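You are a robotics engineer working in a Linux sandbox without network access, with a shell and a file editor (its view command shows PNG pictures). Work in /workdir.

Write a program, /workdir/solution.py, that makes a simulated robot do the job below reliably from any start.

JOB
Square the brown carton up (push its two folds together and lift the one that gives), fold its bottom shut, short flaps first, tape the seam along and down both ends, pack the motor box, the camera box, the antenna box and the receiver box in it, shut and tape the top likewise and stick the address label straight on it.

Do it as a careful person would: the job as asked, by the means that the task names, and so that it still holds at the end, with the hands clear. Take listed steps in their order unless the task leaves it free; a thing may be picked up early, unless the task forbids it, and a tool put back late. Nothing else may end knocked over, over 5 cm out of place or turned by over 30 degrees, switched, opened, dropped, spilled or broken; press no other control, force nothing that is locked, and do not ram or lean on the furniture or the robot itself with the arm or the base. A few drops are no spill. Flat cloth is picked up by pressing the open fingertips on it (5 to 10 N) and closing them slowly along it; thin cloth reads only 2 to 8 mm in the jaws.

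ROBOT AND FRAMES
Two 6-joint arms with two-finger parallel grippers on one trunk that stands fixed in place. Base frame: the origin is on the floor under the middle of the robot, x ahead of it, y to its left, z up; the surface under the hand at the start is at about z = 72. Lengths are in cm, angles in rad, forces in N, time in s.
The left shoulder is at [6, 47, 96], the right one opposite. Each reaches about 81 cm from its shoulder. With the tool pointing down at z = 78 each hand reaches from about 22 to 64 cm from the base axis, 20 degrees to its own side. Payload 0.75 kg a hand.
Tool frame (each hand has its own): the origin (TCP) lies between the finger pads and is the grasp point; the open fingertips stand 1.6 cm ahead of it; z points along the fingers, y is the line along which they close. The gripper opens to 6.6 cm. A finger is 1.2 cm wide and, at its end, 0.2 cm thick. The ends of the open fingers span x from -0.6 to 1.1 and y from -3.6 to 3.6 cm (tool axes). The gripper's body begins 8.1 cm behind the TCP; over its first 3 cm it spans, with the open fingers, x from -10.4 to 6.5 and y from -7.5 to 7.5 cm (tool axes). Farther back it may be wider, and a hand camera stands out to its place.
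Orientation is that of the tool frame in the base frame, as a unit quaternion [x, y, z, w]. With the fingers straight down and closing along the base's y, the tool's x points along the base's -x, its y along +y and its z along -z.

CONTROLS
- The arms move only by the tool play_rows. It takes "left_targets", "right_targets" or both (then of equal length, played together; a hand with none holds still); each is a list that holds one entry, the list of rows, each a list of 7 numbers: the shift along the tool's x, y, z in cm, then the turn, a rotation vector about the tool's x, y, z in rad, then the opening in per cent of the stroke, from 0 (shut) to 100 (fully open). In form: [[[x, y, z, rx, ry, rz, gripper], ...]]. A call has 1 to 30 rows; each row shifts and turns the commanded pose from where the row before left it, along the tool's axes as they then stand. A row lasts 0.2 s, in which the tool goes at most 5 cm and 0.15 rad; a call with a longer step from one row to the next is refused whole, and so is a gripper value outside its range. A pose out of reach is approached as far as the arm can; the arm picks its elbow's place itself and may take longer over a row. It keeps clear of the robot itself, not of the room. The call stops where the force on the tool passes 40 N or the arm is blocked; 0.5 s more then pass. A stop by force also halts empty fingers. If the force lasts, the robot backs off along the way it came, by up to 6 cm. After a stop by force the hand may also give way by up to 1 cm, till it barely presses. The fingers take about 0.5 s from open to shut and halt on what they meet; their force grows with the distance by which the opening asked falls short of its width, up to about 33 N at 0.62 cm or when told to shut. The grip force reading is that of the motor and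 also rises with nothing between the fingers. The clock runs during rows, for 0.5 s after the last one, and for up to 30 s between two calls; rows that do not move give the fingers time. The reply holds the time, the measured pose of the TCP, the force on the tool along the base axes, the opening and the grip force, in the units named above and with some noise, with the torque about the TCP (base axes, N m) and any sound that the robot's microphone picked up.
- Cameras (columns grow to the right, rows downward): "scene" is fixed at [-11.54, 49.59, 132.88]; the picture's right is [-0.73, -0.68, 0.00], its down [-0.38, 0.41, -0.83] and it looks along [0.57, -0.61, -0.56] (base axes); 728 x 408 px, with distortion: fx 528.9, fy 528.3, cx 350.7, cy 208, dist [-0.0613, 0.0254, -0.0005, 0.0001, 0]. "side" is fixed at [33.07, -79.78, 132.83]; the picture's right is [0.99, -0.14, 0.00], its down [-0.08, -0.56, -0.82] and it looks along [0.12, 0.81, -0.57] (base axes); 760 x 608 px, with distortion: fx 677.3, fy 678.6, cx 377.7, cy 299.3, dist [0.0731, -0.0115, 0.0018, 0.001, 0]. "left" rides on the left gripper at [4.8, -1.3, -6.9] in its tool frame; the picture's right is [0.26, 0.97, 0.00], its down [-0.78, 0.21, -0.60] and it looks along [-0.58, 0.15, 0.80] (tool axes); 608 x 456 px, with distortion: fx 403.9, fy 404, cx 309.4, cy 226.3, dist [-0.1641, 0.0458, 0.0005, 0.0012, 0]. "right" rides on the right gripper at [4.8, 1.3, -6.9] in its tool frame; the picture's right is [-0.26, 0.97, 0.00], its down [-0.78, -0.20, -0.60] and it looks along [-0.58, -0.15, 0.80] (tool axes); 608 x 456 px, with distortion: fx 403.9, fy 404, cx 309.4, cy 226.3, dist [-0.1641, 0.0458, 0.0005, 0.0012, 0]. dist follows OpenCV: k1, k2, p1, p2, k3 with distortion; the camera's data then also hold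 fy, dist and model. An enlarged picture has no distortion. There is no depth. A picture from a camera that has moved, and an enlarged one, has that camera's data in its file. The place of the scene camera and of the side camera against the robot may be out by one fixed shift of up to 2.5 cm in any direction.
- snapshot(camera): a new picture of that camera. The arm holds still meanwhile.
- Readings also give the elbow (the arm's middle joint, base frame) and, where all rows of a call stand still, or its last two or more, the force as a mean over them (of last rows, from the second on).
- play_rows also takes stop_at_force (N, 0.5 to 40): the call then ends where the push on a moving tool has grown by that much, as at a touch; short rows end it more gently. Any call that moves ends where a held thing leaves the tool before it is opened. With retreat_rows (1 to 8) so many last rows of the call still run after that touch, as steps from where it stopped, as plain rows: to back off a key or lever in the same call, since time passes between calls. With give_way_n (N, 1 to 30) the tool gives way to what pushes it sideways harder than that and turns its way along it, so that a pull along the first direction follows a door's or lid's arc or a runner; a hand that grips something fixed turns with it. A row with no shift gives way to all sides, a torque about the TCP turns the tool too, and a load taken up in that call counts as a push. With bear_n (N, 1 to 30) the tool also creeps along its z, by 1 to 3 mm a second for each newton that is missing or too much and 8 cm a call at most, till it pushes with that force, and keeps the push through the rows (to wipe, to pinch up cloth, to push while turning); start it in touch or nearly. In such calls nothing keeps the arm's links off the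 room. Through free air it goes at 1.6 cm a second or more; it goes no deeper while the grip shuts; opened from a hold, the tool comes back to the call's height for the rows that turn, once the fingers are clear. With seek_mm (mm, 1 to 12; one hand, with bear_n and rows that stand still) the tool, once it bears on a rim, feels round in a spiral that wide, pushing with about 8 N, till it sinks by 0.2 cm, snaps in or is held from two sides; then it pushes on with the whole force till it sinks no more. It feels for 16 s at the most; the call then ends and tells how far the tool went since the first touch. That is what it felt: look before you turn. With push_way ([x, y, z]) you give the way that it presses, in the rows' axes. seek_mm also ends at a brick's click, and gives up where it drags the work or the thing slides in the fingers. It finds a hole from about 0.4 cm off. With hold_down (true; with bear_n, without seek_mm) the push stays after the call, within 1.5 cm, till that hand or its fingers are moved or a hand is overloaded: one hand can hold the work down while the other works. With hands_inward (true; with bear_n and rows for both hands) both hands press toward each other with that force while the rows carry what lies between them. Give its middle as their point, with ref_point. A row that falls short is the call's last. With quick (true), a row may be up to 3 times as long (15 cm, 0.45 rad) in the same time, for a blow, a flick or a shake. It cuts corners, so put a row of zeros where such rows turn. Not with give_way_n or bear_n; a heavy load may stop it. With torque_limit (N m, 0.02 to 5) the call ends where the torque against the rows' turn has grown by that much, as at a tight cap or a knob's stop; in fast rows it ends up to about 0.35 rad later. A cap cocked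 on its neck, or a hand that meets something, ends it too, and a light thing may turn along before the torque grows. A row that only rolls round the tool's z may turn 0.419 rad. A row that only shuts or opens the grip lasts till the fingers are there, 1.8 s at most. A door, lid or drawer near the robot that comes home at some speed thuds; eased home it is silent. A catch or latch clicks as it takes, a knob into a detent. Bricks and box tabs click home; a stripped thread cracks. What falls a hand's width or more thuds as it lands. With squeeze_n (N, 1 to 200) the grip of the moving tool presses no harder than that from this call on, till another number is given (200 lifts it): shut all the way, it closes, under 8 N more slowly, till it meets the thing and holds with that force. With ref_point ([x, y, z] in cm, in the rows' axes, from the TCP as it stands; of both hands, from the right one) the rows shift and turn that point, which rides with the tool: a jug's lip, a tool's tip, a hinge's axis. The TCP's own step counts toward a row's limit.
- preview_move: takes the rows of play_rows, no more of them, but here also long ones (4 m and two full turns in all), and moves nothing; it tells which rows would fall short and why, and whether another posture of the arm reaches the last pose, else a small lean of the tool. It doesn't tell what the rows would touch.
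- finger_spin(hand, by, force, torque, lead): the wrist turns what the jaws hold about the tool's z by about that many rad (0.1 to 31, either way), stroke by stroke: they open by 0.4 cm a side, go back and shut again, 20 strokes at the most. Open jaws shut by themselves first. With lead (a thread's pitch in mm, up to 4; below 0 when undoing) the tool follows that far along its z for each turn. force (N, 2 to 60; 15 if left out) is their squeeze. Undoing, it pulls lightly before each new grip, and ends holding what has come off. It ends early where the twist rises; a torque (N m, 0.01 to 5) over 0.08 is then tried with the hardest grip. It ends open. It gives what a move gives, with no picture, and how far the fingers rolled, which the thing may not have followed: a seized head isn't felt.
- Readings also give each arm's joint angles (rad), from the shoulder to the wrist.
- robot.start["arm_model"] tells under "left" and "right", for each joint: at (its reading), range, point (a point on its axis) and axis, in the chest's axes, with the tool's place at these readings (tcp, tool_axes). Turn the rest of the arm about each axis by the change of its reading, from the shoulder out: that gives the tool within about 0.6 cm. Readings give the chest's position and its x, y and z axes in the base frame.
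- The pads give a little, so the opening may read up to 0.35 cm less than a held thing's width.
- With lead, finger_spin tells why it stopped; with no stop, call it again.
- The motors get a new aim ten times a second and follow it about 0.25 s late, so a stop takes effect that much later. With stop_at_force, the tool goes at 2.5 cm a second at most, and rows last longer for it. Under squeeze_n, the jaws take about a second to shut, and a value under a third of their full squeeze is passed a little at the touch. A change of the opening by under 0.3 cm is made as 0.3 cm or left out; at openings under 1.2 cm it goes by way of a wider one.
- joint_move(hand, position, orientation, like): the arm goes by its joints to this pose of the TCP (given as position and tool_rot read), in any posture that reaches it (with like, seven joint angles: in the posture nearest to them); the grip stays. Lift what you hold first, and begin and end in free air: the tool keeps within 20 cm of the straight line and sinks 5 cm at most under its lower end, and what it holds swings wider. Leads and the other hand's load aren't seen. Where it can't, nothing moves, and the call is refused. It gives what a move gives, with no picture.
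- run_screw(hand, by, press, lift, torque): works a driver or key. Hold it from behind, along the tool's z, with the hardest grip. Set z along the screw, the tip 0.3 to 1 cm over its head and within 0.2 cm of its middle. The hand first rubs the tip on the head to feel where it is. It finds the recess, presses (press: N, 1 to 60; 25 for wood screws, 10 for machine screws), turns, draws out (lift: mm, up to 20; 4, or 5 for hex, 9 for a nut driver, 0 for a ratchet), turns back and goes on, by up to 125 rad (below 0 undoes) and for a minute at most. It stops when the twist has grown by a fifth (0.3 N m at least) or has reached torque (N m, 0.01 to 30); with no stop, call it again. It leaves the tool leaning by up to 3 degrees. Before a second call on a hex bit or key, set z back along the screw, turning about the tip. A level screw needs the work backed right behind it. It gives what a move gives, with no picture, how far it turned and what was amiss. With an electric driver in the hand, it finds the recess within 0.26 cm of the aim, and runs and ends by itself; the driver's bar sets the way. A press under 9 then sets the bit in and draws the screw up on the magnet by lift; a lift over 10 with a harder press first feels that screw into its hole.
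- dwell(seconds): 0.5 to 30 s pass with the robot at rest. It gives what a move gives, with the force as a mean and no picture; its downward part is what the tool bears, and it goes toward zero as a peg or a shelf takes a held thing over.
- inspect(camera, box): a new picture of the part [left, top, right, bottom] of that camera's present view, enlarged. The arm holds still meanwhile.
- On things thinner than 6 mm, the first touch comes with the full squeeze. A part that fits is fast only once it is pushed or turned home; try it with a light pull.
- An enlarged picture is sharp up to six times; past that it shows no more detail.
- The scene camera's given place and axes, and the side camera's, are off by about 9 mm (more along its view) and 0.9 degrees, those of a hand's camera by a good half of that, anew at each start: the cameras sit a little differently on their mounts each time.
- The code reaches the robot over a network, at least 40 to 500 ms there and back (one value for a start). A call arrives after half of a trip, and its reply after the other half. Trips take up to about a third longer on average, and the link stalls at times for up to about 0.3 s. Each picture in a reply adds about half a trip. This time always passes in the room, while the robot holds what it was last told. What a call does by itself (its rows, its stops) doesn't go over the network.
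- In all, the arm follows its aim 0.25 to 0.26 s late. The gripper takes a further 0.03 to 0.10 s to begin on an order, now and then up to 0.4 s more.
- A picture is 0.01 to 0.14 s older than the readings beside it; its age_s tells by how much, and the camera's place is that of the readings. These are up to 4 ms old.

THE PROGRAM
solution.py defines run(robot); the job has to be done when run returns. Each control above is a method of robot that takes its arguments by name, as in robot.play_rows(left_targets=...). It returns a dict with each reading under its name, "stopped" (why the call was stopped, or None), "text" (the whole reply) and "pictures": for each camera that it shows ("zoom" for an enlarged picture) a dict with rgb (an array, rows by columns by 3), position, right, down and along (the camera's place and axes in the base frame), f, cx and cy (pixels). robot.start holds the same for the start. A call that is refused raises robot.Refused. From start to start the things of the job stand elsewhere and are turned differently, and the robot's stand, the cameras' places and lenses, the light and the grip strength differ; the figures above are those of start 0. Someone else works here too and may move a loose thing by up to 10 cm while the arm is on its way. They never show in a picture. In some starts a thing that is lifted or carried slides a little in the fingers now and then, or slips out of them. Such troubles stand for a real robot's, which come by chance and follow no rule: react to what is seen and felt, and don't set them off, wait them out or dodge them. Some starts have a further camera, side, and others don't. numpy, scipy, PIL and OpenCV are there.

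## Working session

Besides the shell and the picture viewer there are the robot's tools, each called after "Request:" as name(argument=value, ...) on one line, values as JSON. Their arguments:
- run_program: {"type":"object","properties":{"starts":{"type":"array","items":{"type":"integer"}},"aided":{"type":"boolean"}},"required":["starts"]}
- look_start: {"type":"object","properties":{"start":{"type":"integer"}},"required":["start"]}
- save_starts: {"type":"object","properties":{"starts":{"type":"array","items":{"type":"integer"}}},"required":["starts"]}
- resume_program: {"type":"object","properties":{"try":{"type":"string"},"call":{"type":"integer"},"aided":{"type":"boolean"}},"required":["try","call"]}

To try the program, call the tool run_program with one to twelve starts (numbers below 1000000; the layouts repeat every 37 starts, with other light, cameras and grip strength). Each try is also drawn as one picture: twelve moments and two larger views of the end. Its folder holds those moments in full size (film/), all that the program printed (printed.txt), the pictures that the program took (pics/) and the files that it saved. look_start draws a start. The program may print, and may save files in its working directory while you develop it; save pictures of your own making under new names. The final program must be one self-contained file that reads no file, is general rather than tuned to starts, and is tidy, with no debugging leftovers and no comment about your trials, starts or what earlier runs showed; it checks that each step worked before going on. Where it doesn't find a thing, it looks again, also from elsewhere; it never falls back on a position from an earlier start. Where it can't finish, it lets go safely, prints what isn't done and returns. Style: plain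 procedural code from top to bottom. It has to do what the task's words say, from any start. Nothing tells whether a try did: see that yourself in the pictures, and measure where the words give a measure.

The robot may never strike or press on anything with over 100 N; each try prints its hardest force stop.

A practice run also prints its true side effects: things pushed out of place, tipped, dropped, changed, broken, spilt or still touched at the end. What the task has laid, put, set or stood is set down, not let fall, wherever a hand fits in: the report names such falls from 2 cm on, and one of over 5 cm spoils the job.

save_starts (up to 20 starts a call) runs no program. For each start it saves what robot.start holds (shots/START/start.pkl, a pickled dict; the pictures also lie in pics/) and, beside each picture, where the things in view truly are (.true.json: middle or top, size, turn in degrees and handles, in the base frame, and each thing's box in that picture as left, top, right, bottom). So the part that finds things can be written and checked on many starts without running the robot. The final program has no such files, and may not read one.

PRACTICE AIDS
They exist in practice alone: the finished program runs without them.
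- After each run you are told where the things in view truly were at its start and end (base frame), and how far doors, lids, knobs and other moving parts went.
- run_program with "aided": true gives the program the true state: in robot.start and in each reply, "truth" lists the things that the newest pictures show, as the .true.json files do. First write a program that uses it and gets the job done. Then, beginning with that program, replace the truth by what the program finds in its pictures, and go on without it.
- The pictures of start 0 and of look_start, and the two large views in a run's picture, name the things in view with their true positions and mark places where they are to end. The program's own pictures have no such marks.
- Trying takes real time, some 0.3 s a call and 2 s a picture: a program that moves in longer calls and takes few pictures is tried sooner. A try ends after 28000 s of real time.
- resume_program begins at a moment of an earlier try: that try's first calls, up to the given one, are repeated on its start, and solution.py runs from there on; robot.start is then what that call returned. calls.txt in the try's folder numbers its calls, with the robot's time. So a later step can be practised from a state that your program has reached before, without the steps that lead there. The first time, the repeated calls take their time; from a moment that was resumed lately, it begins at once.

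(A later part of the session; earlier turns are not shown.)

```bash
cd /workdir && cat src/4_find.py src/5_boxes.py src/6_square.py dev/harness.py dev/m3.py dev/mk
```

```text
# ---------------------------------------------------------------- looking

SIGHT = {hand: frame(vec(-0.43, -0.12 * SIDE[hand], 0.9), Y) for hand in HANDS}
SURVEY = {
    "left": [(0.78, 0.15, 1.3, 0.42, 1.1, 1.03), (0.77, 0.53, 0.82, 0.11, 1.68, 0.44), (0.65, 0.6, 1.08, 0.06, 1.23, -0.9),
             (0.86, 0.19, 1.18, -0.58, 1.79, -1.64), (0.99, 0.34, 1.65, -1.13, 1.08, -0.97), (0.91, 0.19, 1.77, -0.53, 0.74, -0.89),
             (-0.03, 0.02, 1.83, 0.98, 1.67, 0.28), (-0.45, 0.14, 2.23, 1.61, 1.62, 0.32)],
    "right": [(0.82, 0.2, 1.48, -0.1, 1.56, 1.27), (0.21, 0.03, 1.75, 0.89, 1.37, 1.0), (-0.14, 0.06, 1.6, 1.15, 1.26, 1.27),
              (-0.36, 0.51, 1.62, 1.42, 1.83, 0.97), (-0.44, 0.07, 1.52, 0.26, 2.0, -0.37), (0.16, 0.02, 2.07, 0.86, 1.04, -0.89),
              (0.74, 0.12, 1.47, -0.1, 1.21, -0.61), (0.64, 0.59, 0.84, 0.22, 1.54, -0.29)]}


def viewpoint(hand, point, far, around, used):
    """The nearest free posture from which a hand's camera sees a point, not close to the places used before."""
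    options = []
    for slope, azimuth, roll in itertools.product((48, 60, 72), range(0, 360, 30), range(0, 360, 30)):
        eye = point + far * (cos(slope) * heading(azimuth) + sin(slope) * Z)
        tool = frame(point - eye, heading(roll + 15)) @ SIGHT[hand].T
        q = inverse(hand, eye - tool @ LENS[hand], tool)
        if q is not None and ease(hand, q) > 0.2 and abs(q[3]) < 2 and all(norm(eye - other) > far / 2 for other in used):
            options.append((effort(q, ARM[hand]["q"]) + 0.01 * abs(slope - 60), eye, q))
    other_arm = cKDTree(np.vstack(body(OTHER[hand], around, OPEN)))
    for _, eye, q in sorted(options, key=lambda option: option[0]):
        line = np.linspace(point, eye, 12)
        if (room(hand, q, OPEN) > 3 and other_arm.query(np.vstack(body(hand, q, OPEN) + [line]))[0].min() > 5.5
                and gap(line[2:], ("carton", "gun")) > 1):
            return q, eye
    return None, None


def locate(name, find, hands, point, far):
    """Look at a point with some hands' cameras till `find` makes out the thing, each time from elsewhere and farther off."""
    used = []
    for more in (0, 6, 14, 20):
        postures = {hand: ARM[hand]["q"] if hand in hands or ARM[hand]["load"] is not None else REST for hand in HANDS}
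        ready = []
        for hand in hands:
            q, eye = viewpoint(hand, point, far + more, postures[OTHER[hand]], used)
            if q is not None:
                postures[hand], ready, used = q, ready + [hand], used + [eye]
        travel({hand: (q, OPEN) for hand, q in postures.items() if ARM[hand]["load"] is None})
        views = [picture(hand) for hand in ready]
        if views and find(views, 12 + more):
            return views
    raise Trouble(f"the {name} is not to be seen")


def look_round():
    """Calibrate the arms from pictures all round the table and find the things in them."""
    WORLD["unseen"] = [block((50, 0, TABLE), np.eye(3), (80, 200, 22)), block((80, 0, TABLE), np.eye(3), (36, 200, 56))]
    views = []
    for order in (1, -1):
        for postures in list(zip(*SURVEY.values()))[::order]:
            travel({hand: (np.array(q) - (0, 0.1 * (order < 0), 0, 0, 0, 0), OPEN) for hand, q in zip(HANDS, postures)})
            views += [picture(hand) for hand in HANDS]
        points = calibrate(views)
        if points is not None:
            break
    else:
        raise Trouble("the pictures do not show enough to calibrate the arms")
    searches = {"label": (find_label, "left", vec(55, 16, LABEL_HEIGHT), 22), "gun": (find_gun, "right", vec(50, -55, TABLE), 22),
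                "flat carton": (find_flat_carton, "right", vec(44, -22, TABLE), 22)}
    searches.update({name: (partial(find_box, name), "left", vec(43, 12, TABLE), 32) for name in BOXES})
    for name, (find, hand, middle, radius) in searches.items():
        if not find(views, middle, radius):
            locate(name, lambda views, _: find(views, middle, radius), [hand], middle, 42)
    del WORLD["unseen"]
    WORLD["leaflet"] = [find_leaflet(points)]


# ---------------------------------------------------------------- the boxes

PARKING = {"antenna box": (3.5, 4.8), "receiver box": (3.5, -4.8), "motor box": (13.5, 4.8), "camera box": (13.5, -4.8)}


def locate_box(name, hands):
    middle = JOB[name][0]
    hand = min(hands, key=lambda hand: norm(middle - shoulder(hand)) + 5 * SIDE[hand])
    return locate(name, lambda views, radius: find_box(name, views, middle, radius), [hand], middle + 2 * Z, 30)


def box_pose(place, tip, tool):
    """A pose given in the axes of a box that stands at a place (middle of its foot, yaw), put in the base frame."""
    middle, yaw = place
    return middle + turn(Z, yaw) @ tip, turn(Z, yaw) @ tool


def best_grasp(name, place):
    """The roomiest way to take a box from the table: (merit, hand, tip, tool, opening), in the axes of the box."""
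    size = vec(*BOXES[name][1])
    options = []
    for across, skew, roll, tilt, slide, spare in itertools.product(
            (X, -X, Y, -Y), (0, -18, 18), (0, -13, 13), (0, -20, 20, -35, 35, -48, 48), (0, -1, 1), (2.4, 1.3)):
        closing, along = turn(Z, skew) @ across, np.cross(across, Z)
        wide = abs(across @ size) / cos(skew) / cos(roll) + 2 * abs(sin(skew))
        if wide < 5.8:
            tool = turn(along, roll) @ frame(np.cross(closing, Z) * sin(tilt) - Z * cos(tilt), closing)
            opening = min(wide + spare, OPEN)
            tip = (Z * max(size[2] - 2.2, 0.95, 0.8 + opening / 2 * abs(sin(roll)))
                   + along * (slide * (abs(along @ size) / 2 - 1.4) + along @ tool[:, 2]))
            awkward = 0.01 * abs(tilt) + 0.25 * abs(slide) + 0.02 * abs(skew) + 0.04 * abs(roll)
            options.append((0.5 * (opening - wide) - awkward, tip, tool, opening))
    best = (-9.0, None, None, None, None)
    for (merit, tip, tool, opening), hand in itertools.product(sorted(options, key=lambda option: -option[0]), HANDS):
        if merit + 1.5 > best[0]:
            clear = clearance(hand, [above(*box_pose(place, tip, tool), rise) for rise in (0, 3, 6)], opening, (name, "carton"))
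            if clear > 0.15:
                merit += min(clear, 1.5) - 0.1 * (box_pose(place, tip, tool)[1][:, 0] @ vec(1, 0, 1) > 0)
                best = max(best, (merit, hand, tip, tool, opening), key=lambda option: option[0])
    return best


def best_push(name):
    """The push that brings a box to the best place for a grasp: (merit there, hand, tool, from, to)."""
    (middle, yaw), size = JOB[name], vec(*BOXES[name][1])
    points = middle + skin(size * (-0.5, -0.5, 0), size * (0.5, 0.5, 1)) @ turn(Z, yaw).T
    best = (-9.0, None, None, None, None)
    for way in map(heading, range(0, 360, 30)):
        if middle[0] + 6 * way[0] < min(middle[0], 38) or min(gap(points + k * way, (name, "table", "carton")) for k in (2, 4, 6)) < 0.8:
            continue
        rim = (size[:2] / 2 / (np.abs(way @ turn(Z, yaw))[:2] + 1e-6)).min()
        pushes = []
        for hand, tilt, azimuth, roll in itertools.product(HANDS, (10, 25, 38, 48), (-50, -25, 0, 25, 50), (0, 90, -90)):
            lean = bearing(middle - shoulder(hand)) + azimuth
            tool = frame(heading(lean) * sin(tilt) - Z * cos(tilt), heading(lean + 90 + roll))
            start = middle + Z - (rim + 1.5 + max(0, -way @ tool[:, 2]) * 1.5 * size[2]) * way
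            poses = [above(start, tool, rise) for rise in (0, 3, 6)] + [(start + 4 * way, tool), (start + 7.5 * way, tool)]
            clear = clearance(hand, poses, 0, (name, "carton"))
            if clear > 0.8 and clearance(hand, poses[:2], 0, ("carton",)) > 0.3:
                pushes.append((min(clear, 2) - 0.02 * tilt, hand, tool, start, start + 7.5 * way))
        if pushes:
            merit = best_grasp(name, (middle + 5 * way, yaw))[0] - 0.5 * (gap(points + 5 * way, set(WORLD) - {"carton"}) < 0.5)
            best = max(best, (merit, *max(pushes, key=lambda push: push[0])[1:]), key=lambda option: option[0])
    return best


def push_box(hand, tool, start, end):
    reach({hand: at(*above(start, tool, 6), 0)})
    go(hand, *above(start, tool, 1.5))
    settle(hand)
    move({hand: at(start)}, {hand: at(end)}, speed=1.2)
    move({hand: at(end + unit(start - end))}, {hand: at(*above(end + unit(start - end), tool, 6))})


def take_box(name, views, hand, tip, tool, opening):
    """Take a box by a grasp given in its axes and lift it clear."""
    size, (middle, yaw) = vec(*BOXES[name][1]), JOB[name]
    reach({hand: at(*above(*box_pose(JOB[name], tip, tool), 6), opening)})
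    if not find_box(name, views + [picture(hand)], middle, 3) or norm(JOB[name][0] - middle) > 1.2:
        raise Trouble(f"the {name} is no longer where it was")
    JOB[name] = JOB[name][0], yaw + wrap(JOB[name][1] - yaw, 90 if size[0] == size[1] else 180)
    grasp = box_pose(JOB[name], tip, tool)
    go(hand, *above(*grasp, 3))
    settle(hand)
    go(hand, *grasp, speed=1.2)
    grip(hand, 0, 4)
    check_hold(hand, name)
    ARM[hand]["load"] = (skin(size * (-0.5, -0.5, 0), size * (0.5, 0.5, 1)) - tip) @ tool
    del WORLD[name]
    go(hand, *above(*grasp, 6), speed=1.5)
    check_hold(hand, name)


def check_hold(hand, name):
    if width(hand) < 2:
        ARM[hand]["load"] = None
        raise Trouble(f"the {hand} hand does not hold the {name}")


def park_box(name):
    """Put a box on the robot's deck, out of the carton's way and in reach of the right hand."""
    for pushes in range(4):
        views = locate_box(name, HANDS)
        merit, hand, tip, tool, opening = best_grasp(name, JOB[name])
        better, *push = best_push(name) if merit < 1.6 and pushes < 3 else (merit,)
        if better < merit + 0.4:
            break
        push_box(*push)
    if hand is None:
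        raise Trouble(f"no hand can get at the {name}")
    take_box(name, views, hand, tip, tool, opening)
    size, options = vec(*BOXES[name][1]), []
    for yaw in range(0, 360, 90 if size[0] == size[1] else 180):
        place = vec(*PARKING[name], DECK), yaw
        poses = [above(*box_pose(place, tip, tool), rise) for rise in (0, 6)]
        if clearance(hand, poses, opening, ("deck",)) > 0.5:
            options.append((effort(inverse(hand, *poses[1]), ARM[hand]["q"]) + 3 * max(0, poses[1][1][0, 2]), yaw))
    JOB[name] = vec(*PARKING[name], DECK), min(options)[1]
    tip, tool = box_pose(JOB[name], tip, tool)
    reach({hand: at(tip + 6 * Z, tool)})
    go(hand, tip + 1.5 * Z)
    go(hand, tip - 0.1 * Z, speed=0.7)
    check_hold(hand, name)
    ARM[hand]["load"] = None
    grip(hand, opening)
    WORLD[name] = placed(*JOB[name][0], JOB[name][1], [(Z * size[2] / 2, size)])
    go(hand, *above(tip, tool, 6))


def park_boxes():
    while names := [name for name in BOXES if JOB[name][0][2] == TABLE]:
        park_box(max(names, key=lambda name: best_grasp(name, JOB[name])[0]))


# ---------------------------------------------------------------- squaring the carton up

PIVOT, SWING, FRONT_WALL = 11.0, 14.9, 7.6
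OVERFOLD = 150


def locate_flat_carton():
    middle = JOB["flat carton"][0]
    locate("carton", lambda views, radius: find_flat_carton(views, middle, radius), HANDS, middle, 46)
    middle, yaw = JOB["flat carton"]
    x, y, _ = middle - FRONT_WALL * heading(yaw)
    JOB["carton"] = dict(x=x, y=y, yaw=yaw, lying=True, shear=2, short=0, long=0, under=0)


def locate_carton(*free):
    """Look at the carton with both hands; returns its middle, u and v."""
    locate("carton", partial(find_carton, free), HANDS, carton_frame(JOB["carton"])[0], 42)
    return carton_frame(JOB["carton"])[0], heading(JOB["carton"]["yaw"]), heading(JOB["carton"]["yaw"] + 90)


def stop_pose(foot, u, back=0.0):
    """The left hand's shut fingertips at the left fold of the carton whose lower wall has its middle at `foot`."""
    return foot - (10.9 + back) * u + 0.5 * Z, frame(u * sin(38) - Z * cos(38), -u)


def fold_pose(foot, u, shear, out, down):
    """The right hand astride the right fold: one finger on the wall below it and the other on the wall above."""
    tool = frame(-u * sin(28) - Z * cos(28), -u)
    finger = foot + (PIVOT + SWING * cos(shear) + out) * u + max(0.4 + SWING * sin(shear) - down, 0.5) * Z
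    return finger + 1.8 * tool[:, 1], tool


def clamp_pose(hand, point, u, roll, tilt, back=0.0):
    """Fingertips on an end wall, on the line through a point; at roll 0 the hand's back camera is up, at 90 away from the robot."""
    s, rolled = SIDE[hand], turn(u, -roll)
    return point + s * (LENGTH / 2 + 0.2 + back) * u, frame(-s * u * cos(tilt) - rolled @ Z * sin(tilt), -s * rolled @ np.cross(Z, u))


def squaring_room(middle, yaw):
    """How much room the carton and the hands have to square it up at a place."""
    u = heading(yaw)
    foot = middle - FRONT_WALL * u
    folded = carton_faces(dict(x=foot[0], y=foot[1], yaw=yaw, lying=True, shear=OVERFOLD, short=0, long=0, under=0))
    edges = np.linspace(folded, np.roll(folded, 1, axis=1), 9).reshape(-1, 3)
    rooms = [gap(edges, ("table", "carton")),
             clearance("left", [stop_pose(foot, u, 1.5), stop_pose(foot, u, -1)], 0, ("carton",)),
             clearance("right", [fold_pose(foot, u, shear, 2, 0) for shear in range(0, OVERFOLD + 1, 30)], 3.6, ("carton",))]
    rooms += [clearance(hand, [clamp_pose(hand, foot + 9.3 * Z, u, 0, 10, back) for back in (0, 2.5)], OPEN, ("carton",)) for hand in HANDS]
    return min(rooms)


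def pressing(hand, point, place):
    """The pose in which a hand's shut fingertips bear on a point of the flat carton when that lies at a place."""
    middle, yaw = place
    tip = middle + turn(Z, yaw) @ point
    outward = unit((tip - shoulder(hand)) * (1, 1, 0))
    lean = np.interp(norm(tip - shoulder(hand)), (57, 66), (0, 14))
    return tip, frame(outward * sin(lean) - Z * cos(lean), -SIDE[hand] * np.cross(Z, outward))


def drag(points, places):
    """Slide the flat carton through places; `points` tells for one or both hands where they bear on it."""
    poses = [{hand: pressing(hand, point, place) for hand, point in points.items()} for place in places]
    travel({hand: (inverse(hand, *above(*poses[0][hand], 5)) if hand in points else REST, 0) for hand in HANDS})
    move({hand: at(tip + 1.2 * Z) for hand, (tip, _) in poses[0].items()})
    settle(*points, within=0.4)
    stages = [{hand: at(tip, push=-5 * Z) for hand, (tip, _) in poses[0].items()}] * 2
    for before, after in zip(poses, poses[1:]):
        stages.append({hand: at(tip, tool, push=3 * unit(tip - before[hand][0]) - 5 * Z) for hand, (tip, tool) in after.items()})
    move(*stages, speed=1.2)
    move({hand: at(push=NONE) for hand in points}, {hand: at(*above(*poses[-1][hand], 5)) for hand in points})


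def place_flat_carton():
    """Slide the flat carton to where it lies across the robot with room all round."""
    goals = [(vec(x, y, TABLE), yaw) for x in (39.5, 37.5, 41.5) for y in range(-16, -35, -2) for yaw in (-90, -83, -97)]
    rooms = [min(squaring_room(*goal), 3) for goal in goals]
    for _ in range(6):
        locate_flat_carton()
        middle, yaw = JOB["flat carton"]
        merits = [clear - 0.04 * norm(place - middle) - 0.15 * abs(place[0] - 39.5) - 0.04 * abs(turned + 90)
                  for clear, (place, turned) in zip(rooms, goals)]
        goal, turned = goals[np.argmax(merits)]
        if abs(yaw + 90) < 13 and 35.5 < middle[0] < 46 and squaring_room(middle, yaw) > min(1.5, max(rooms) - 0.7):
            return
        places = [(middle + (goal - middle) * k, yaw + (turned - yaw) * k) for k in np.linspace(0, 1, 7)]
        ways = []
        for point in (vec(-15, v, 0.8) for v in (0, -4.5, 4.5, -9, 9)):
            good = [tip[0] > 31 and clearance("left", [(tip, tool), above(tip, tool, 5)], 0, ("carton",)) > 1
                    for tip, tool in (pressing("left", point, place) for place in places)]
            ways.append(((good + [False]).index(False), point))
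        count, point = max(ways, key=lambda way: way[0])
        if count >= 3:
            drag({"left": point, "right": vec(7, 0, 1.15)}, places[:count])
        else:
            toward = goal - middle if norm(goal - middle) > 3 else 4 * Y
            drag({"right": vec(1, 0, 1.15)}, [(middle + toward * k, yaw) for k in (0, 0.2, 1)])
    raise Trouble("the flat carton does not slide to where there is room")


def square_up():
    """Push the folds together, lift the one that gives, and fold the carton over the other way so that it stays square."""
    carton = JOB["carton"]
    foot, u, shear = vec(carton["x"], carton["y"], TABLE), heading(carton["yaw"]), min(carton["shear"], 80)
    travel({"left": (inverse("left", *above(*stop_pose(foot, u, 1.5), 6)), 0),
            "right": (inverse("right", *above(*fold_pose(foot, u, shear, 2, 0), 6)), 3.6)})
    move({"left": at(*above(*stop_pose(foot, u, 1.5), 1)), "right": at(*above(*fold_pose(foot, u, shear, 2, 0), 1))})
    settle(*HANDS)
    move({"left": at(*stop_pose(foot, u, 1)), "right": at(*fold_pose(foot, u, shear, 1.5, 0.3))}, speed=0.6)
    show('pre')
    stages = [{"left": at(*stop_pose(foot, u), push=push * u), "right": at(*fold_pose(foot, u, angle, -0.3, 0.7), push=-push * u)}
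              for angle, push in [(angle, np.interp(angle, (10, 40, 88), (9, 4, 3))) for angle in np.linspace(shear, 88, 19)]]
    move(*stages[:3], speed=0.7); show('pop'); spy(); angles()
    move(*stages[3:9], speed=0.7); show('mid'); spy(); angles()
    move(*stages[9:], speed=0.8); show('88'); spy(); angles()
    move({"left": at(push=NONE), "right": at(*fold_pose(foot, u, 88, -0.3, 0.9), push=-2 * u - 10 * Z)}, speed=0.6)
    shift("left", -8 * u + 14 * Z); show('press'); spy(); angles()
    over = [at(*fold_pose(foot, u, angle, np.interp(angle, (88, 120), (-0.3, 1)), 0.9), push=-np.interp(angle, (88, 120, 150), (10, 7, 4)) * Z)
            for angle in np.linspace(92, OVERFOLD, 13)]
    move(*[{"right": target} for target in over], speed=1.3); show('over'); spy(); angles()
    back = [at(*fold_pose(foot, u, angle, 1 + (OVERFOLD - angle) / 30, 1.2 - (OVERFOLD - angle) / 40), push=NONE) for angle in range(OVERFOLD - 5, 84, -10)]
    move(*[{"right": target} for target in back], {"right": at(back[-1][0] + 5 * u + 3 * Z)}, speed=1.5)
    set_carton(shear=85)
    locate_carton("shear")




# ================= development harness
import pickle, time, traceback
np.set_printoptions(precision=2,suppress=True,linewidth=200)
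DEV=dict(T={},n=0,views=[],fresh={},t0=time.time())
def _note(r):
    DEV['fresh']={t['name']:t for t in r.get('truth') or []}
    for n,t in DEV['fresh'].items(): DEV['T'][n]=dict(t,at=r.get('time_s',LINK.get('reply',{}).get('time_s',0)))
class Spy:
    def __init__(s,robot): s.robot=robot; s.start=robot.start; s.Refused=robot.Refused; _note(robot.start)
    def __getattr__(s,name):
        f=getattr(s.robot,name)
        def g(**k):
            DEV['n']+=1; r=f(**k); _note(r)
            for l in r.get('text','').split('\n'):
                if l.startswith('heard'): print('     ',r.get('time_s'),l[:90])
            if r.get('stopped'): print('     ',r['time_s'],'STOP',r['stopped'])
            return r
        return g
_picture=picture
def picture(hand):
    v=_picture(hand)
    d={k:x for k,x in v.items() if k in('hand','lens','read','eye','axes','arms')}
    d.update(jpg=cv2.imencode('.png',v['rgb'])[1],hid=np.packbits(v['hidden']),truth=dict(DEV['T']),fresh=list(DEV['fresh']),t=LINK['reply']['time_s'],n=DEV['n'],
             q={h:read_joints(h) for h in HANDS},w={h:width(h) for h in HANDS},ARM={h:dict(ARM[h]) for h in HANDS},WORLD=dict(WORLD),tag=DEV.get('tag'),job={k:x for k,x in JOB.items()})
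    pickle.dump(d,open('view_%04d.pkl'%DEV['n'],'wb'))
    return v
def checkpoint(name):
    pickle.dump(dict(ARM=ARM,WORLD=WORLD,JOB=JOB,reply={k:v for k,v in LINK['reply'].items() if k!='pictures'},n=DEV['n'],T=DEV['T']),open(f'ck_{name}.pkl','wb'))
    print(f'CHECKPOINT {name} call {DEV["n"]} t={LINK["reply"]["time_s"]} real={time.time()-DEV["t0"]:.0f}')
def restore(robot,path):
    c=pickle.load(open('/workdir/runs/'+path,'rb')); ARM.update(c['ARM']); WORLD.update(c['WORLD']); JOB.update(c['JOB']); DEV.update(n=c['n'],T=c['T'])
    LINK.update(robot=Spy(robot),reply=c['reply'],heard=[])
def show(tag,*hs):
    r=LINK['reply']
    for h in hs or HANDS:
        p=pose(h)[0]; print(f"   {tag} t={r['time_s']} {h[0]} p={p.round(1)} p-aim={p-aim(h)[0]} lag={(lag(h)*1000).round().astype(int)} F={np.round(r[h+'_contact_force'])} w={width(h)}")
def spy(cam='scene'):
    LINK['robot'].snapshot(camera=cam)
def angles():
    T=DEV['T']; ab={'left':'L','right':'R','front':'F','back':'B','bottom':'b','top':'t','wall':'W','flap':''}; now=LINK['reply']['time_s']
    c=T.get('brown carton',{})
    print('   carton',c.get('centre'),c.get('yaw'),c.get('tilt'),' '.join(''.join(ab[w] for w in n.split()[2:])+('=%g' if t['at']>=now-0.5 else '~%g')%t['now'] for n,t in sorted(T.items()) if 'now' in t and n.startswith('brown')))
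def now(): return LINK['reply']['time_s']
def _watch(fn,key,truth,period,off=lambda t:0,dyaw=0):
    f=globals()[fn]
    def g(*a):
        t0=time.process_time(); ok=f(*a); k=key or a[0]; t=DEV['T'].get(truth or k)
        if not ok: print('    ',now(),fn,k,'NOT FOUND q=%.2f'%DEV.get('q',9))
        elif t: print('    ',now(),k,'err',(JOB[k][0]-t['centre']-off(t))[:2].round(1),'yaw %.1f'%wrap(JOB[k][1]-t['yaw']-dyaw,90 if k=='motor box' else period),'q=%.2f'%DEV.get('q',9),'cpu %.1f'%(time.process_time()-t0),'' if (truth or k) in DEV['fresh'] else '(old)')
        return ok
    globals()[fn]=g
_fit=fit
def fit(*a,**k):
    r=_fit(*a,**k); DEV['q']=r[1]; return r
_watch('find_box',None,None,180); _watch('find_flat_carton','flat carton','brown carton',360,lambda t:7.6*heading(t['yaw']))
_watch('find_label','label','address label',360,dyaw=90); _watch('find_gun','gun','red tape gun',360)
_fc=find_carton
def find_carton(*a):
    t0=time.process_time(); ok=_fc(*a); c=JOB['carton']; t=DEV['T'].get('brown carton'); m,ax=carton_frame(c); e=''
    if t and 'brown carton' in DEV['fresh']:
        fronts=[m+sg*(BREADTH/2-0.18)*(ax@heading(c['shear'])) for sg in(1,-1)]; e=min((f-t['centre'] for f in fronts),key=norm).round(1); e=f"err {e} yaw {wrap(c['yaw']-t['yaw'],180):.1f}"
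    print('    ',now(),'carton','' if ok else 'NOT FOUND',' '.join('%s %.1f'%(k,c[k]) for k in('x','y','yaw',*a[0])),e,'q=%.2f cpu %.1f'%(DEV['q'],time.process_time()-t0)); return ok
def run(robot):
    try: main(robot)
    except Exception: traceback.print_exc(file=__import__('sys').stdout)
    print('END t',LINK['reply']['time_s'],'calls',DEV['n'],'real %.0f'%(time.time()-DEV['t0']))
def main(robot):
    restore(robot,'056_start0/ck_parked.pkl')
    place_flat_carton(); print(JOB['carton'])
    checkpoint('placed')
    square_up(); angles()
    checkpoint('squared')
#!/bin/bash
cd /workdir; (for f in src/[0-9]*.py; do cat $f; done; if [ -n "$1" ]; then cat dev/harness.py "$@"; fi) > solution.py; python3 -c "import ast;ast.parse(open('solution.py').read())"; date +%H:%M:%S
```

```bash
cd /workdir && cat dev/mock.py dev/sv.py dev/ld.py; ls runs | tail; cat runs/058*/printed.txt | tail -30
```

```text
#!/usr/bin/env python3
"kinematic dry run of solution.py: mock.py START [ck.pkl]"
import sys,os,runpy,pickle,json,glob,copy,numpy as np
from scipy.spatial.transform import Rotation as Rot
sys.path.insert(0,'/workdir/dev'); import lib1 as L
s=sys.argv[1]; os.makedirs('/tmp/mock',exist_ok=True); os.chdir('/tmp/mock')
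class Refused(Exception): pass
class Robot:
    Refused=Refused
    def __init__(s_):
        s_.start=pickle.load(open(f'/workdir/shots/{s}/start.pkl','rb'))
        s_.r={k:v for k,v in s_.start.items() if k not in('pictures','truth')}; s_.r['pictures']={}; s_.r['text']=''; s_.n=0
        if len(sys.argv)>2: s_.r=pickle.load(open('/workdir/runs/'+sys.argv[2],'rb'))['reply']; s_.r.pop('truth',0)
        s_.P={h:L.read_pose(h,s_.r) for h in L.HANDS}
    def play_rows(s_,**kw):
        r=s_.r=copy.deepcopy(s_.r); s_.n+=1; r['stopped']=None
        for h in L.HANDS:
            rows=kw.get(h+'_targets')
            if not rows: continue
            p,R=s_.P[h]; q=L.joints(h,r); assert len(rows[0])<=30
            for x in rows[0]:
                x=np.array(x); assert np.linalg.norm(x[:3])<=5 and np.linalg.norm(x[3:6])<=0.15,x
                p=p+R@x[:3]; R=R@Rot.from_rotvec(x[3:6]).as_matrix(); q2=L.ik(h,p,R,q)
                if q2 is None: print('MOCK: out of reach',h,p); continue
                if np.abs(q2-q).max()>0.45: print('MOCK: joint jump',h,q,q2)
                q=q2
            s_.P[h]=(p,R); r[h+'_position']=list(p); r[h+'_tool_rot']=list(Rot.from_matrix(R).as_quat()); r[h+'_joint angles']=list(np.insert(q,2,0)); r[h+'_width']=x[6]*.066
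            n=len(rows[0])
        r['time_s']=round(r['time_s']+0.2*n+0.7,1); return r
    def snapshot(s_,camera): return dict(text='',stopped=None,pictures={camera:s_.start['pictures'].get(camera)})
    def dwell(s_,seconds): return s_.r
R=Robot(); runpy.run_path('/workdir/solution.py')['run'](R); print('MOCK OK',R.n,'calls',R.r['time_s'],'s')
#!/usr/bin/env python3
"sv.py RUN [first [count [step]]] : recorded views with the WORLD of the following view drawn in"
from vw import *
run=glob.glob('/workdir/runs/'+sys.argv[1]+'*')[0]; fs=sorted(glob.glob(run+'/view_*.pkl')); a=[int(x) for x in sys.argv[2:]]+[None]*3
V=[load(f) for f in fs]; idx=list(range(len(V))); idx=idx[a[0]:] if a[0] is None or a[0]<=0 else [i for i in idx if V[i]['n']>=a[0]]; idx=idx[::a[2]][:a[1] or 12]; ims=[]
for i in idx:
    v=V[i]; im=v['rgb'].copy(); im[v['hidden']]=im[v['hidden']]*0.6+np.array([0,0,50]); W=next((w for w in V[i+1:] if w['t']>v['t']),v)['WORLD']
    if not os.environ.get('RAW'):
      for n,ps in W.items():
        if n not in('table','deck','unseen'):
            for p in ps: outline(im,v,corners(p))
    else: im=v['rgb'].copy()
    cv2.putText(im,'%d %s t%s'%(v['n'],v['hand'][0],v['t']),(4,22),0,0.8,(255,255,0),2); ims.append(im)
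sheet(ims,min(len(ims),4 if len(ims)>6 else 3 if len(ims)>4 or len(ims)==3 else 2),400 if len(ims)>6 else 500)
"load the sources as one namespace: from ld import *"
import glob,pickle,json,sys,time
for _f in sorted(glob.glob('/workdir/src/[0-9]*.py')): exec(compile(open(_f).read(),_f,'exec'),globals())
np.set_printoptions(precision=2,suppress=True,linewidth=200)
def things(s):
    T={}
    for f in sorted(glob.glob(f'/workdir/shots/{s}/pics/*.true.json')):
        for t in json.load(open(f))['things']: T[t['name']]=t
    return T
class Still:
    def __init__(s,r): s.start=r
    def snapshot(s,camera): return s.start
053_start26
053_start32
053_start4
053_start8
053_start9
054_start0
055_start0
056_start0
057_start0
058_start0
     125.5 flat carton err [0.2 0.7] yaw 0.4 q=0.97 cpu 0.3 
Traceback (most recent call last):
  File "solution.py", line 1294, in run
    try: main(robot)
         ~~~~^^^^^^^
  File "solution.py", line 1299, in main
    place_flat_carton(); print(JOB['carton'])
    ~~~~~~~~~~~~~~~~~^^
  File "solution.py", line 1196, in place_flat_carton
    drag({"left": point, "right": vec(7, 0, 1.15)}, places[:count])
    ~~~~^^^^^^^^^^^^^^^^^^^^^^^^^^^^^^^^^^^^^^^^^^^^^^^^^^^^^^^^^^^
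  File "solution.py", line 1166, in drag
    travel({hand: (inverse(hand, *above(*poses[0][hand], 5)) if hand in points else REST, 0) for hand in HANDS})
    ~~~~~~^^^^^^^^^^^^^^^^^^^^^^^^^^^^^^^^^^^^^^^^^^^^^^^^^^^^^^^^^^^^^^^^^^^^^^^^^^^^^^^^^^^^^^^^^^^^^^^^^^^^^^
  File "solution.py", line 440, in travel
    raise Trouble("a pose is out of reach")
<run_path>.Trouble: a pose is out of reach
END t 125.5 calls 84 real 71
```

```bash
cd /workdir && for i in 18 21 22 31; do echo "#### e$i"; cat dev/e$i.py; done; grep -n "^def " dev/lib1.py
```

```text
#### e18
def hands(M,u,phi,t,gap=0,off=0.0,g=80):
    out={}
    for h in HANDS:
        s=SIDE[h]; Q=rot(u,phi); e=Q@Z; d=Q@np.cross(Z,u); a=np.radians(t)
        R=frame(-s*u*np.cos(a)-e*np.sin(a),-s*d)
        out[h]=(tipgo(M+s*(11.37+gap)*u+off*e,R),R,100 if s>0 else 0)
    return out
def run_(lst,**k): return move({h:[x[h] for x in lst] for h in HANDS},**k)
def main(robot):
    restore(robot,'022_start18/ck_free.pkl')
    o,u,v=carton(); M=o+7.85*Z; f=5; off=0.8
    jmove(hands(M+10*Z,u,0,30,4),learn=True); run_([hands(M,u,0,10,2,off)],learn=True); settle(*HANDS)
    run_([hands(M,u,0,10,0.4,off)],v=0.5); run_([hands(M,u,0,10,0.4,off)]*4,F={'left':f*u,'right':-f*u}); show('clamp'); look()
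    run_([hands(M+8*Z,u,0,10,0.4,off)],v=1.5); show('lift'); look()
    M2=A(38,-4,84.6); u2=A(0,-1,0)
    for k0,k1 in ((0,0.5),(0.5,1)):
        run_([hands((M+8*Z)*(1-k)+(M2+3.3*Z)*k,unit(u*(1-k)+u2*k),-90*k,10-10*k,0.4,off) for k in np.linspace(k0,k1,6)[1:]],v=1.5,w=0.08,F={'left':f*u2,'right':-f*u2}); show('turn'); look()
    run_([hands(M2,u2,-90,0,0.4,off)],v=0.7); show('down'); look()
    run_([hands(M2,u2,-90,0,0.4,off)]*3,F={h:np.zeros(3) for h in HANDS}); run_([hands(M2,u2,-90,0,4,off),hands(M2+16*Z,u2,-90,0,5,off)]); look()
    for n,t in S['T'].items():
        pass
    checkpoint('stood')
#### e21
def main(robot):
    restore(robot,'028_start18/ck_stood.pkl')
    M,u,v=standing(); b=np.radians(25); R=frame(v*np.sin(b)-Z*np.cos(b),-u); r=4.8
    def at(th,gap=0,up=0):
        out={}; F={}; x=np.radians(th)
        inside=r*np.sin(x)-(0.3+gap)*np.cos(x); w=np.clip(inside+np.interp(th,[100,125],[1.6,0.3]),1.2,6.6) if th>90 else 6.6
        for h in HANDS:
            s=SIDE[h]; f=Z*np.cos(x)-s*u*np.sin(x); n=s*u*np.cos(x)+Z*np.sin(x)
            tip=M+s*11.2*u+5.25*Z+r*f+(0.3+gap)*n+3.5*v+up*Z
            out[h]=(tipgo(tip+s*u*w/2,R),R,w/6.6*100)
            N=0.5*np.radians(0.425*max(th,0)+5.4)/r*100*(th>-5)*(gap==0)
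            F[h]=-N*(n if th<90 else Z*np.sin(x))
        return out,F
    jmove(at(-20,2,2)[0],learn=True); both([at(-20,1)[0]],learn=True); settle(*HANDS); show('pre'); look()
    last=-20
    for th in (45,95,125,145,168):
        P,F=zip(*[at(x) for x in np.arange(last+5,th+1,5.)]); follow(P,F); show('at%d'%th); look(); last=th
        if S['r']['stopped']: break
    checkpoint('pinched')
    both([{h:(None,None,70) for h in HANDS}]*3,F={h:np.zeros(3) for h in HANDS}); look()
    both([at(100,1)[0],at(60,3)[0]],v=1.5); look()
    both([at(60,3,8)[0]]); look()
    checkpoint('shorts')
#### e22
def main(robot):
    restore(robot,'032_start18/ck_pinched.pkl')
    M,u,v=standing(); F0={h:np.zeros(3) for h in HANDS}
    M2=A(38,-11,M[2]); dy=-105-np.degrees(np.arctan2(u[1],u[0])); c0={h:pose(h) for h in HANDS}
    def carry(k,up): 
        Q=rot(Z,dy*k); return {h:(M+(M2-M)*k+Q@(c0[h][0]-M)+up*Z,Q@c0[h][1],None) for h in HANDS}
    both([carry(0,0)],F=F0); both([carry(0,1)]+[carry(k,1) for k in (.25,.5,.75,1)],v=1); look(); both([carry(1,0)],v=0.5,learn=True); settle(*HANDS); show('set'); look()
    M,u,v=standing()
    both([{h:(S['cmd'][h][0]-SIDE[h]*1.5*u+1*Z,None,80) for h in HANDS}]*2); both([{h:(S['cmd'][h][0]+12*Z-5*v,None,80) for h in HANDS}],v=1.5); look()
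    M,u,v=standing(); top=M+5.55*Z
    az=np.radians(50); d=v*np.sin(az)+u*np.cos(az); yl=v*np.cos(az)-u*np.sin(az)
    RL=frame(d-Z,-yl); RR=frame(-u-Z,v)
    if RL[2,0]>0: RL=frame(d-Z,yl)
    def left(tip): return (tipgo(tip-3.3*yl,RL),RL,100)
    def at(th,r=4.5,gap=0,up=0):
        out={}; F={}; x=np.radians(th)
        for h in HANDS:
            s=SIDE[h]; f=Z*np.cos(x)-s*v*np.sin(x); n=s*v*np.cos(x)+Z*np.sin(x)
            tip=top+s*7.65*v+r*f+(0.3+gap)*n+up*Z
            out[h]=left(tip) if s<0 else (tipgo(tip,RR),RR,0)
            F[h]=-n*0.26*np.radians(0.425*max(th,0)+5.4)/r*100*(th>-5)
        return out,F
    x=at(-15,gap=2,up=7)[0]; both([{h:(S['cmd'][h][0]+SIDE[h]*8*u,None,None) for h in HANDS}]); jmove({h:(x[h][0]+SIDE[h]*8*u,*x[h][1:]) for h in HANDS}); both([x],learn=True); both([at(-15,gap=1.5)[0]],learn=True); settle(*HANDS); show('pre'); look()
    last=-20
    for th in (45,90):
        P,F=zip(*[at(x) for x in np.arange(last+5,th+1,5.)]); follow(P,F); show('at%d'%th); look(); last=th
    checkpoint('longs')
    both([{'left':left(top-3*v+0.9*Z),'right':(S['cmd']['right'][0]+3*u,None,None)}],v=1); look()
    move({'left':[left(top+2.1*v+0.9*Z),left(top+2.1*v+0.2*Z)]},v=0.7,F={'left':-8*Z}); show('over'); look()
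    shift('right',6*u+8*Z,F={'right':0*Z}); show('held'); look()
    checkpoint('held')
#### e31
def main(robot):
    restore(robot,'037_start18/ck_cut.pkl'); S['at']={}; hear(); F0={h:np.zeros(3) for h in HANDS}
    gu=rot(Z,5)@A(1,0,0); gv=np.cross(Z,gu); c=A(43.9,-42.8,0)
    R=frame(-Z,gv); H=c-9.4*gu-1.6*gv
    go('left',pose('left')[0]+4*Z,F={'left':0*Z},v=1); shift('left',A(0,22,6))
    piv=H+24.8*gu+72.5*Z; d=H+74.9*Z-piv
    shift('right',10*Z); go('right',piv+rot(gv,88)@d+A(-5,0,7),R,learn=True); look(); gun()
    go('right',piv+rot(gv,88)@d+A(-5,0,2),R,v=1); look(); gun(); show('low','right')
    for a in (70,45,20,0):
        go('right',piv+rot(gv,a)@d*0.98+A(-5*a/88,0,0),v=1.5); look(); gun(); show('a%d'%a,'right')
    hold('right',70); shift('right',15*Z); look(); gun()
    checkpoint('gunback')
    for h in HANDS: S['bias'][h]*=0
    C=A(41,-10,86)
    for k,(half,goal) in enumerate(((11.37,135),(7.83,135),(11.37,90))):
        M,u,w=box3(); n=u if half>10 else w; n=n*np.sign(n[1]); n[2]=0; M[2]=86; a0=np.degrees(np.arctan2(n[1],n[0]))
        jmove(tips(M+9*Z,n,half,4),learn=True); both([tips(M,n,half,2.5)],learn=True); settle(*HANDS)
        both([tips(M,n,half)],v=0.6); both([tips(M,n,half)]*2,F=squeeze(n,4)); show('clamp')
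        ks=np.linspace(0,1,int(abs(goal-a0)/4)+2)[1:]; ns=[azv(a0+(goal-a0)*x) for x in ks]
        follow([tips(M+(C-M)*x,n,half) for x,n in zip(ks,ns)],[squeeze(n,4) for n in ns]); n=ns[-1]; show('turned')
        both([tips(C,n,half,3)],v=1,F=F0); both([tips(C+9*Z,n,half,4)])
    M,u,w=box3(); checkpoint('turned')
    n=u*np.sign(u[1]); M[2]=80.8; half=11.37
    jmove(tips(M+9*Z,n,half,4,-25),learn=True); both([tips(M,n,half,2.5,-25)],learn=True); settle(*HANDS)
    both([tips(M,n,half,0,-25)],v=0.6); both([tips(M,n,half,0,-25)]*2,F=squeeze(n,4)); show('clamp')
    both([tips(M+6*Z,n,half,0,-25)],v=1); box3()
    for r in (5,35,70): both([tips(M+6*Z,n,half,0,r)]); box3()
    both([tips(M+0.3*Z,n,half,0,50)],v=0.7); box3()
    both([tips(M+0.3*Z,n,half,3,50)],v=1,F=F0); both([tips(M+12*Z,n,half,5)]); box3()
    checkpoint('flipped')
8:def unit(v):
10:def frame(z,y):
12:def rot(axis,deg): return Rot.from_rotvec(unit(axis)*np.radians(deg)).as_matrix()
13:def rvec(R): return Rot.from_matrix(R).as_rotvec()
16:def read_pose(h,r=None):
18:def read_q(h,r=None):
22:def pose(h,r=None): return fk(h,read_q(h,r)+S['off'][h])
23:def init(robot,off=None):
31:def anchor(h):
33:def note(r):
35:def interp(a,b,v=3,w=0.12,n=None):
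40:def steps(a,b,v,w): return len(interp(a,b,v,w))
42:def play(paths,learn=False,**opt):
51:def play_q(Q,learn=False,F=None,Fs=None,**opt):
84:def adapt(h,gain):
87:def lag(h): return S['q'][h]-read_q(h)-S['off'][h]
88:def settle(*hs,tol=0.15,n=3):
98:def move(ways,v=3,w=0.11,**opt):
110:def jmove(goals,**opt):
122:def go(h,p=None,R=None,g=None,**opt): return move({h:[(p,R,g)]},**opt)
123:def shift(h,d,**opt): return go(h,S['cmd'][h][0]+A(d),**opt)
124:def hold(h,g=None,n=3,**opt):
126:def wrench(h):
129:def show(tag,*hs):
134:def snap(cam):
136:def zoom(cam,P,half,pic=None):
142:def angles():
146:def tipgo(tip,R): return A(tip)-1.6*R[:,2]
147:def look(cam='side'):
152:def rx(a): c,s=np.cos(a),np.sin(a); return A([[1,0,0],[0,c,-s],[0,s,c]])
153:def ry(a): c,s=np.cos(a),np.sin(a); return A([[c,0,s],[0,1,0],[-s,0,c]])
154:def rz(a): c,s=np.cos(a),np.sin(a); return A([[c,-s,0],[s,c,0],[0,0,1]])
156:def joints(h,r=None): return A((r or S['r'])[h+'_joint angles'])[[0,1,3,4,5,6]]
157:def chain(h,q):
162:def fk(h,q): return chain(h,q)[:2]
163:def jac(h,q):
166:def ik(h,p,R,near=None):
179:def margin(q): return -1 if q is None else float(np.minimum(q-QLO,QHI-q).min())
187:def camR(p): return np.column_stack([p['right'],p['down'],p['along']])
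188:def true_pic(h,p,r=None,mount=None):
192:def proj(P,p):
198:def ortho(p,o,ex,ey,w,h,s=20):
202:def checkpoint(name):
205:def restore(robot,path):
208:def run(robot):
211:def gun(tag=''):
213:def aim(h,tgt,al,d,y=(0,1,0),g=100):
216:def rest(*a,**k): return S['robot'].dwell(*a,**k)
217:def carton():
220:def wall(): return S['T']['brown carton left wall']['now']
222:def truth_box():
225:def standing():
228:def both(lst,**k): return move({h:[x[h] for x in lst] for h in HANDS},**k)
229:def follow(pts,Fs=None,**k):
240:def gunpose(P,u,lean,pitch=0):
243:def say():
247:def news():
253:def jac_at(h,q,at=None):
256:def roller_truth(u):
260:def hear():
275:def say(): pass
276:def box3():
283:def tips(M,n,half,gap=0,roll=0,t=40):
291:def azv(a): return A(np.cos(np.radians(a)),np.sin(np.radians(a)),0)
292:def squeeze(n,f): return {'left':-f*n,'right':f*n}
```

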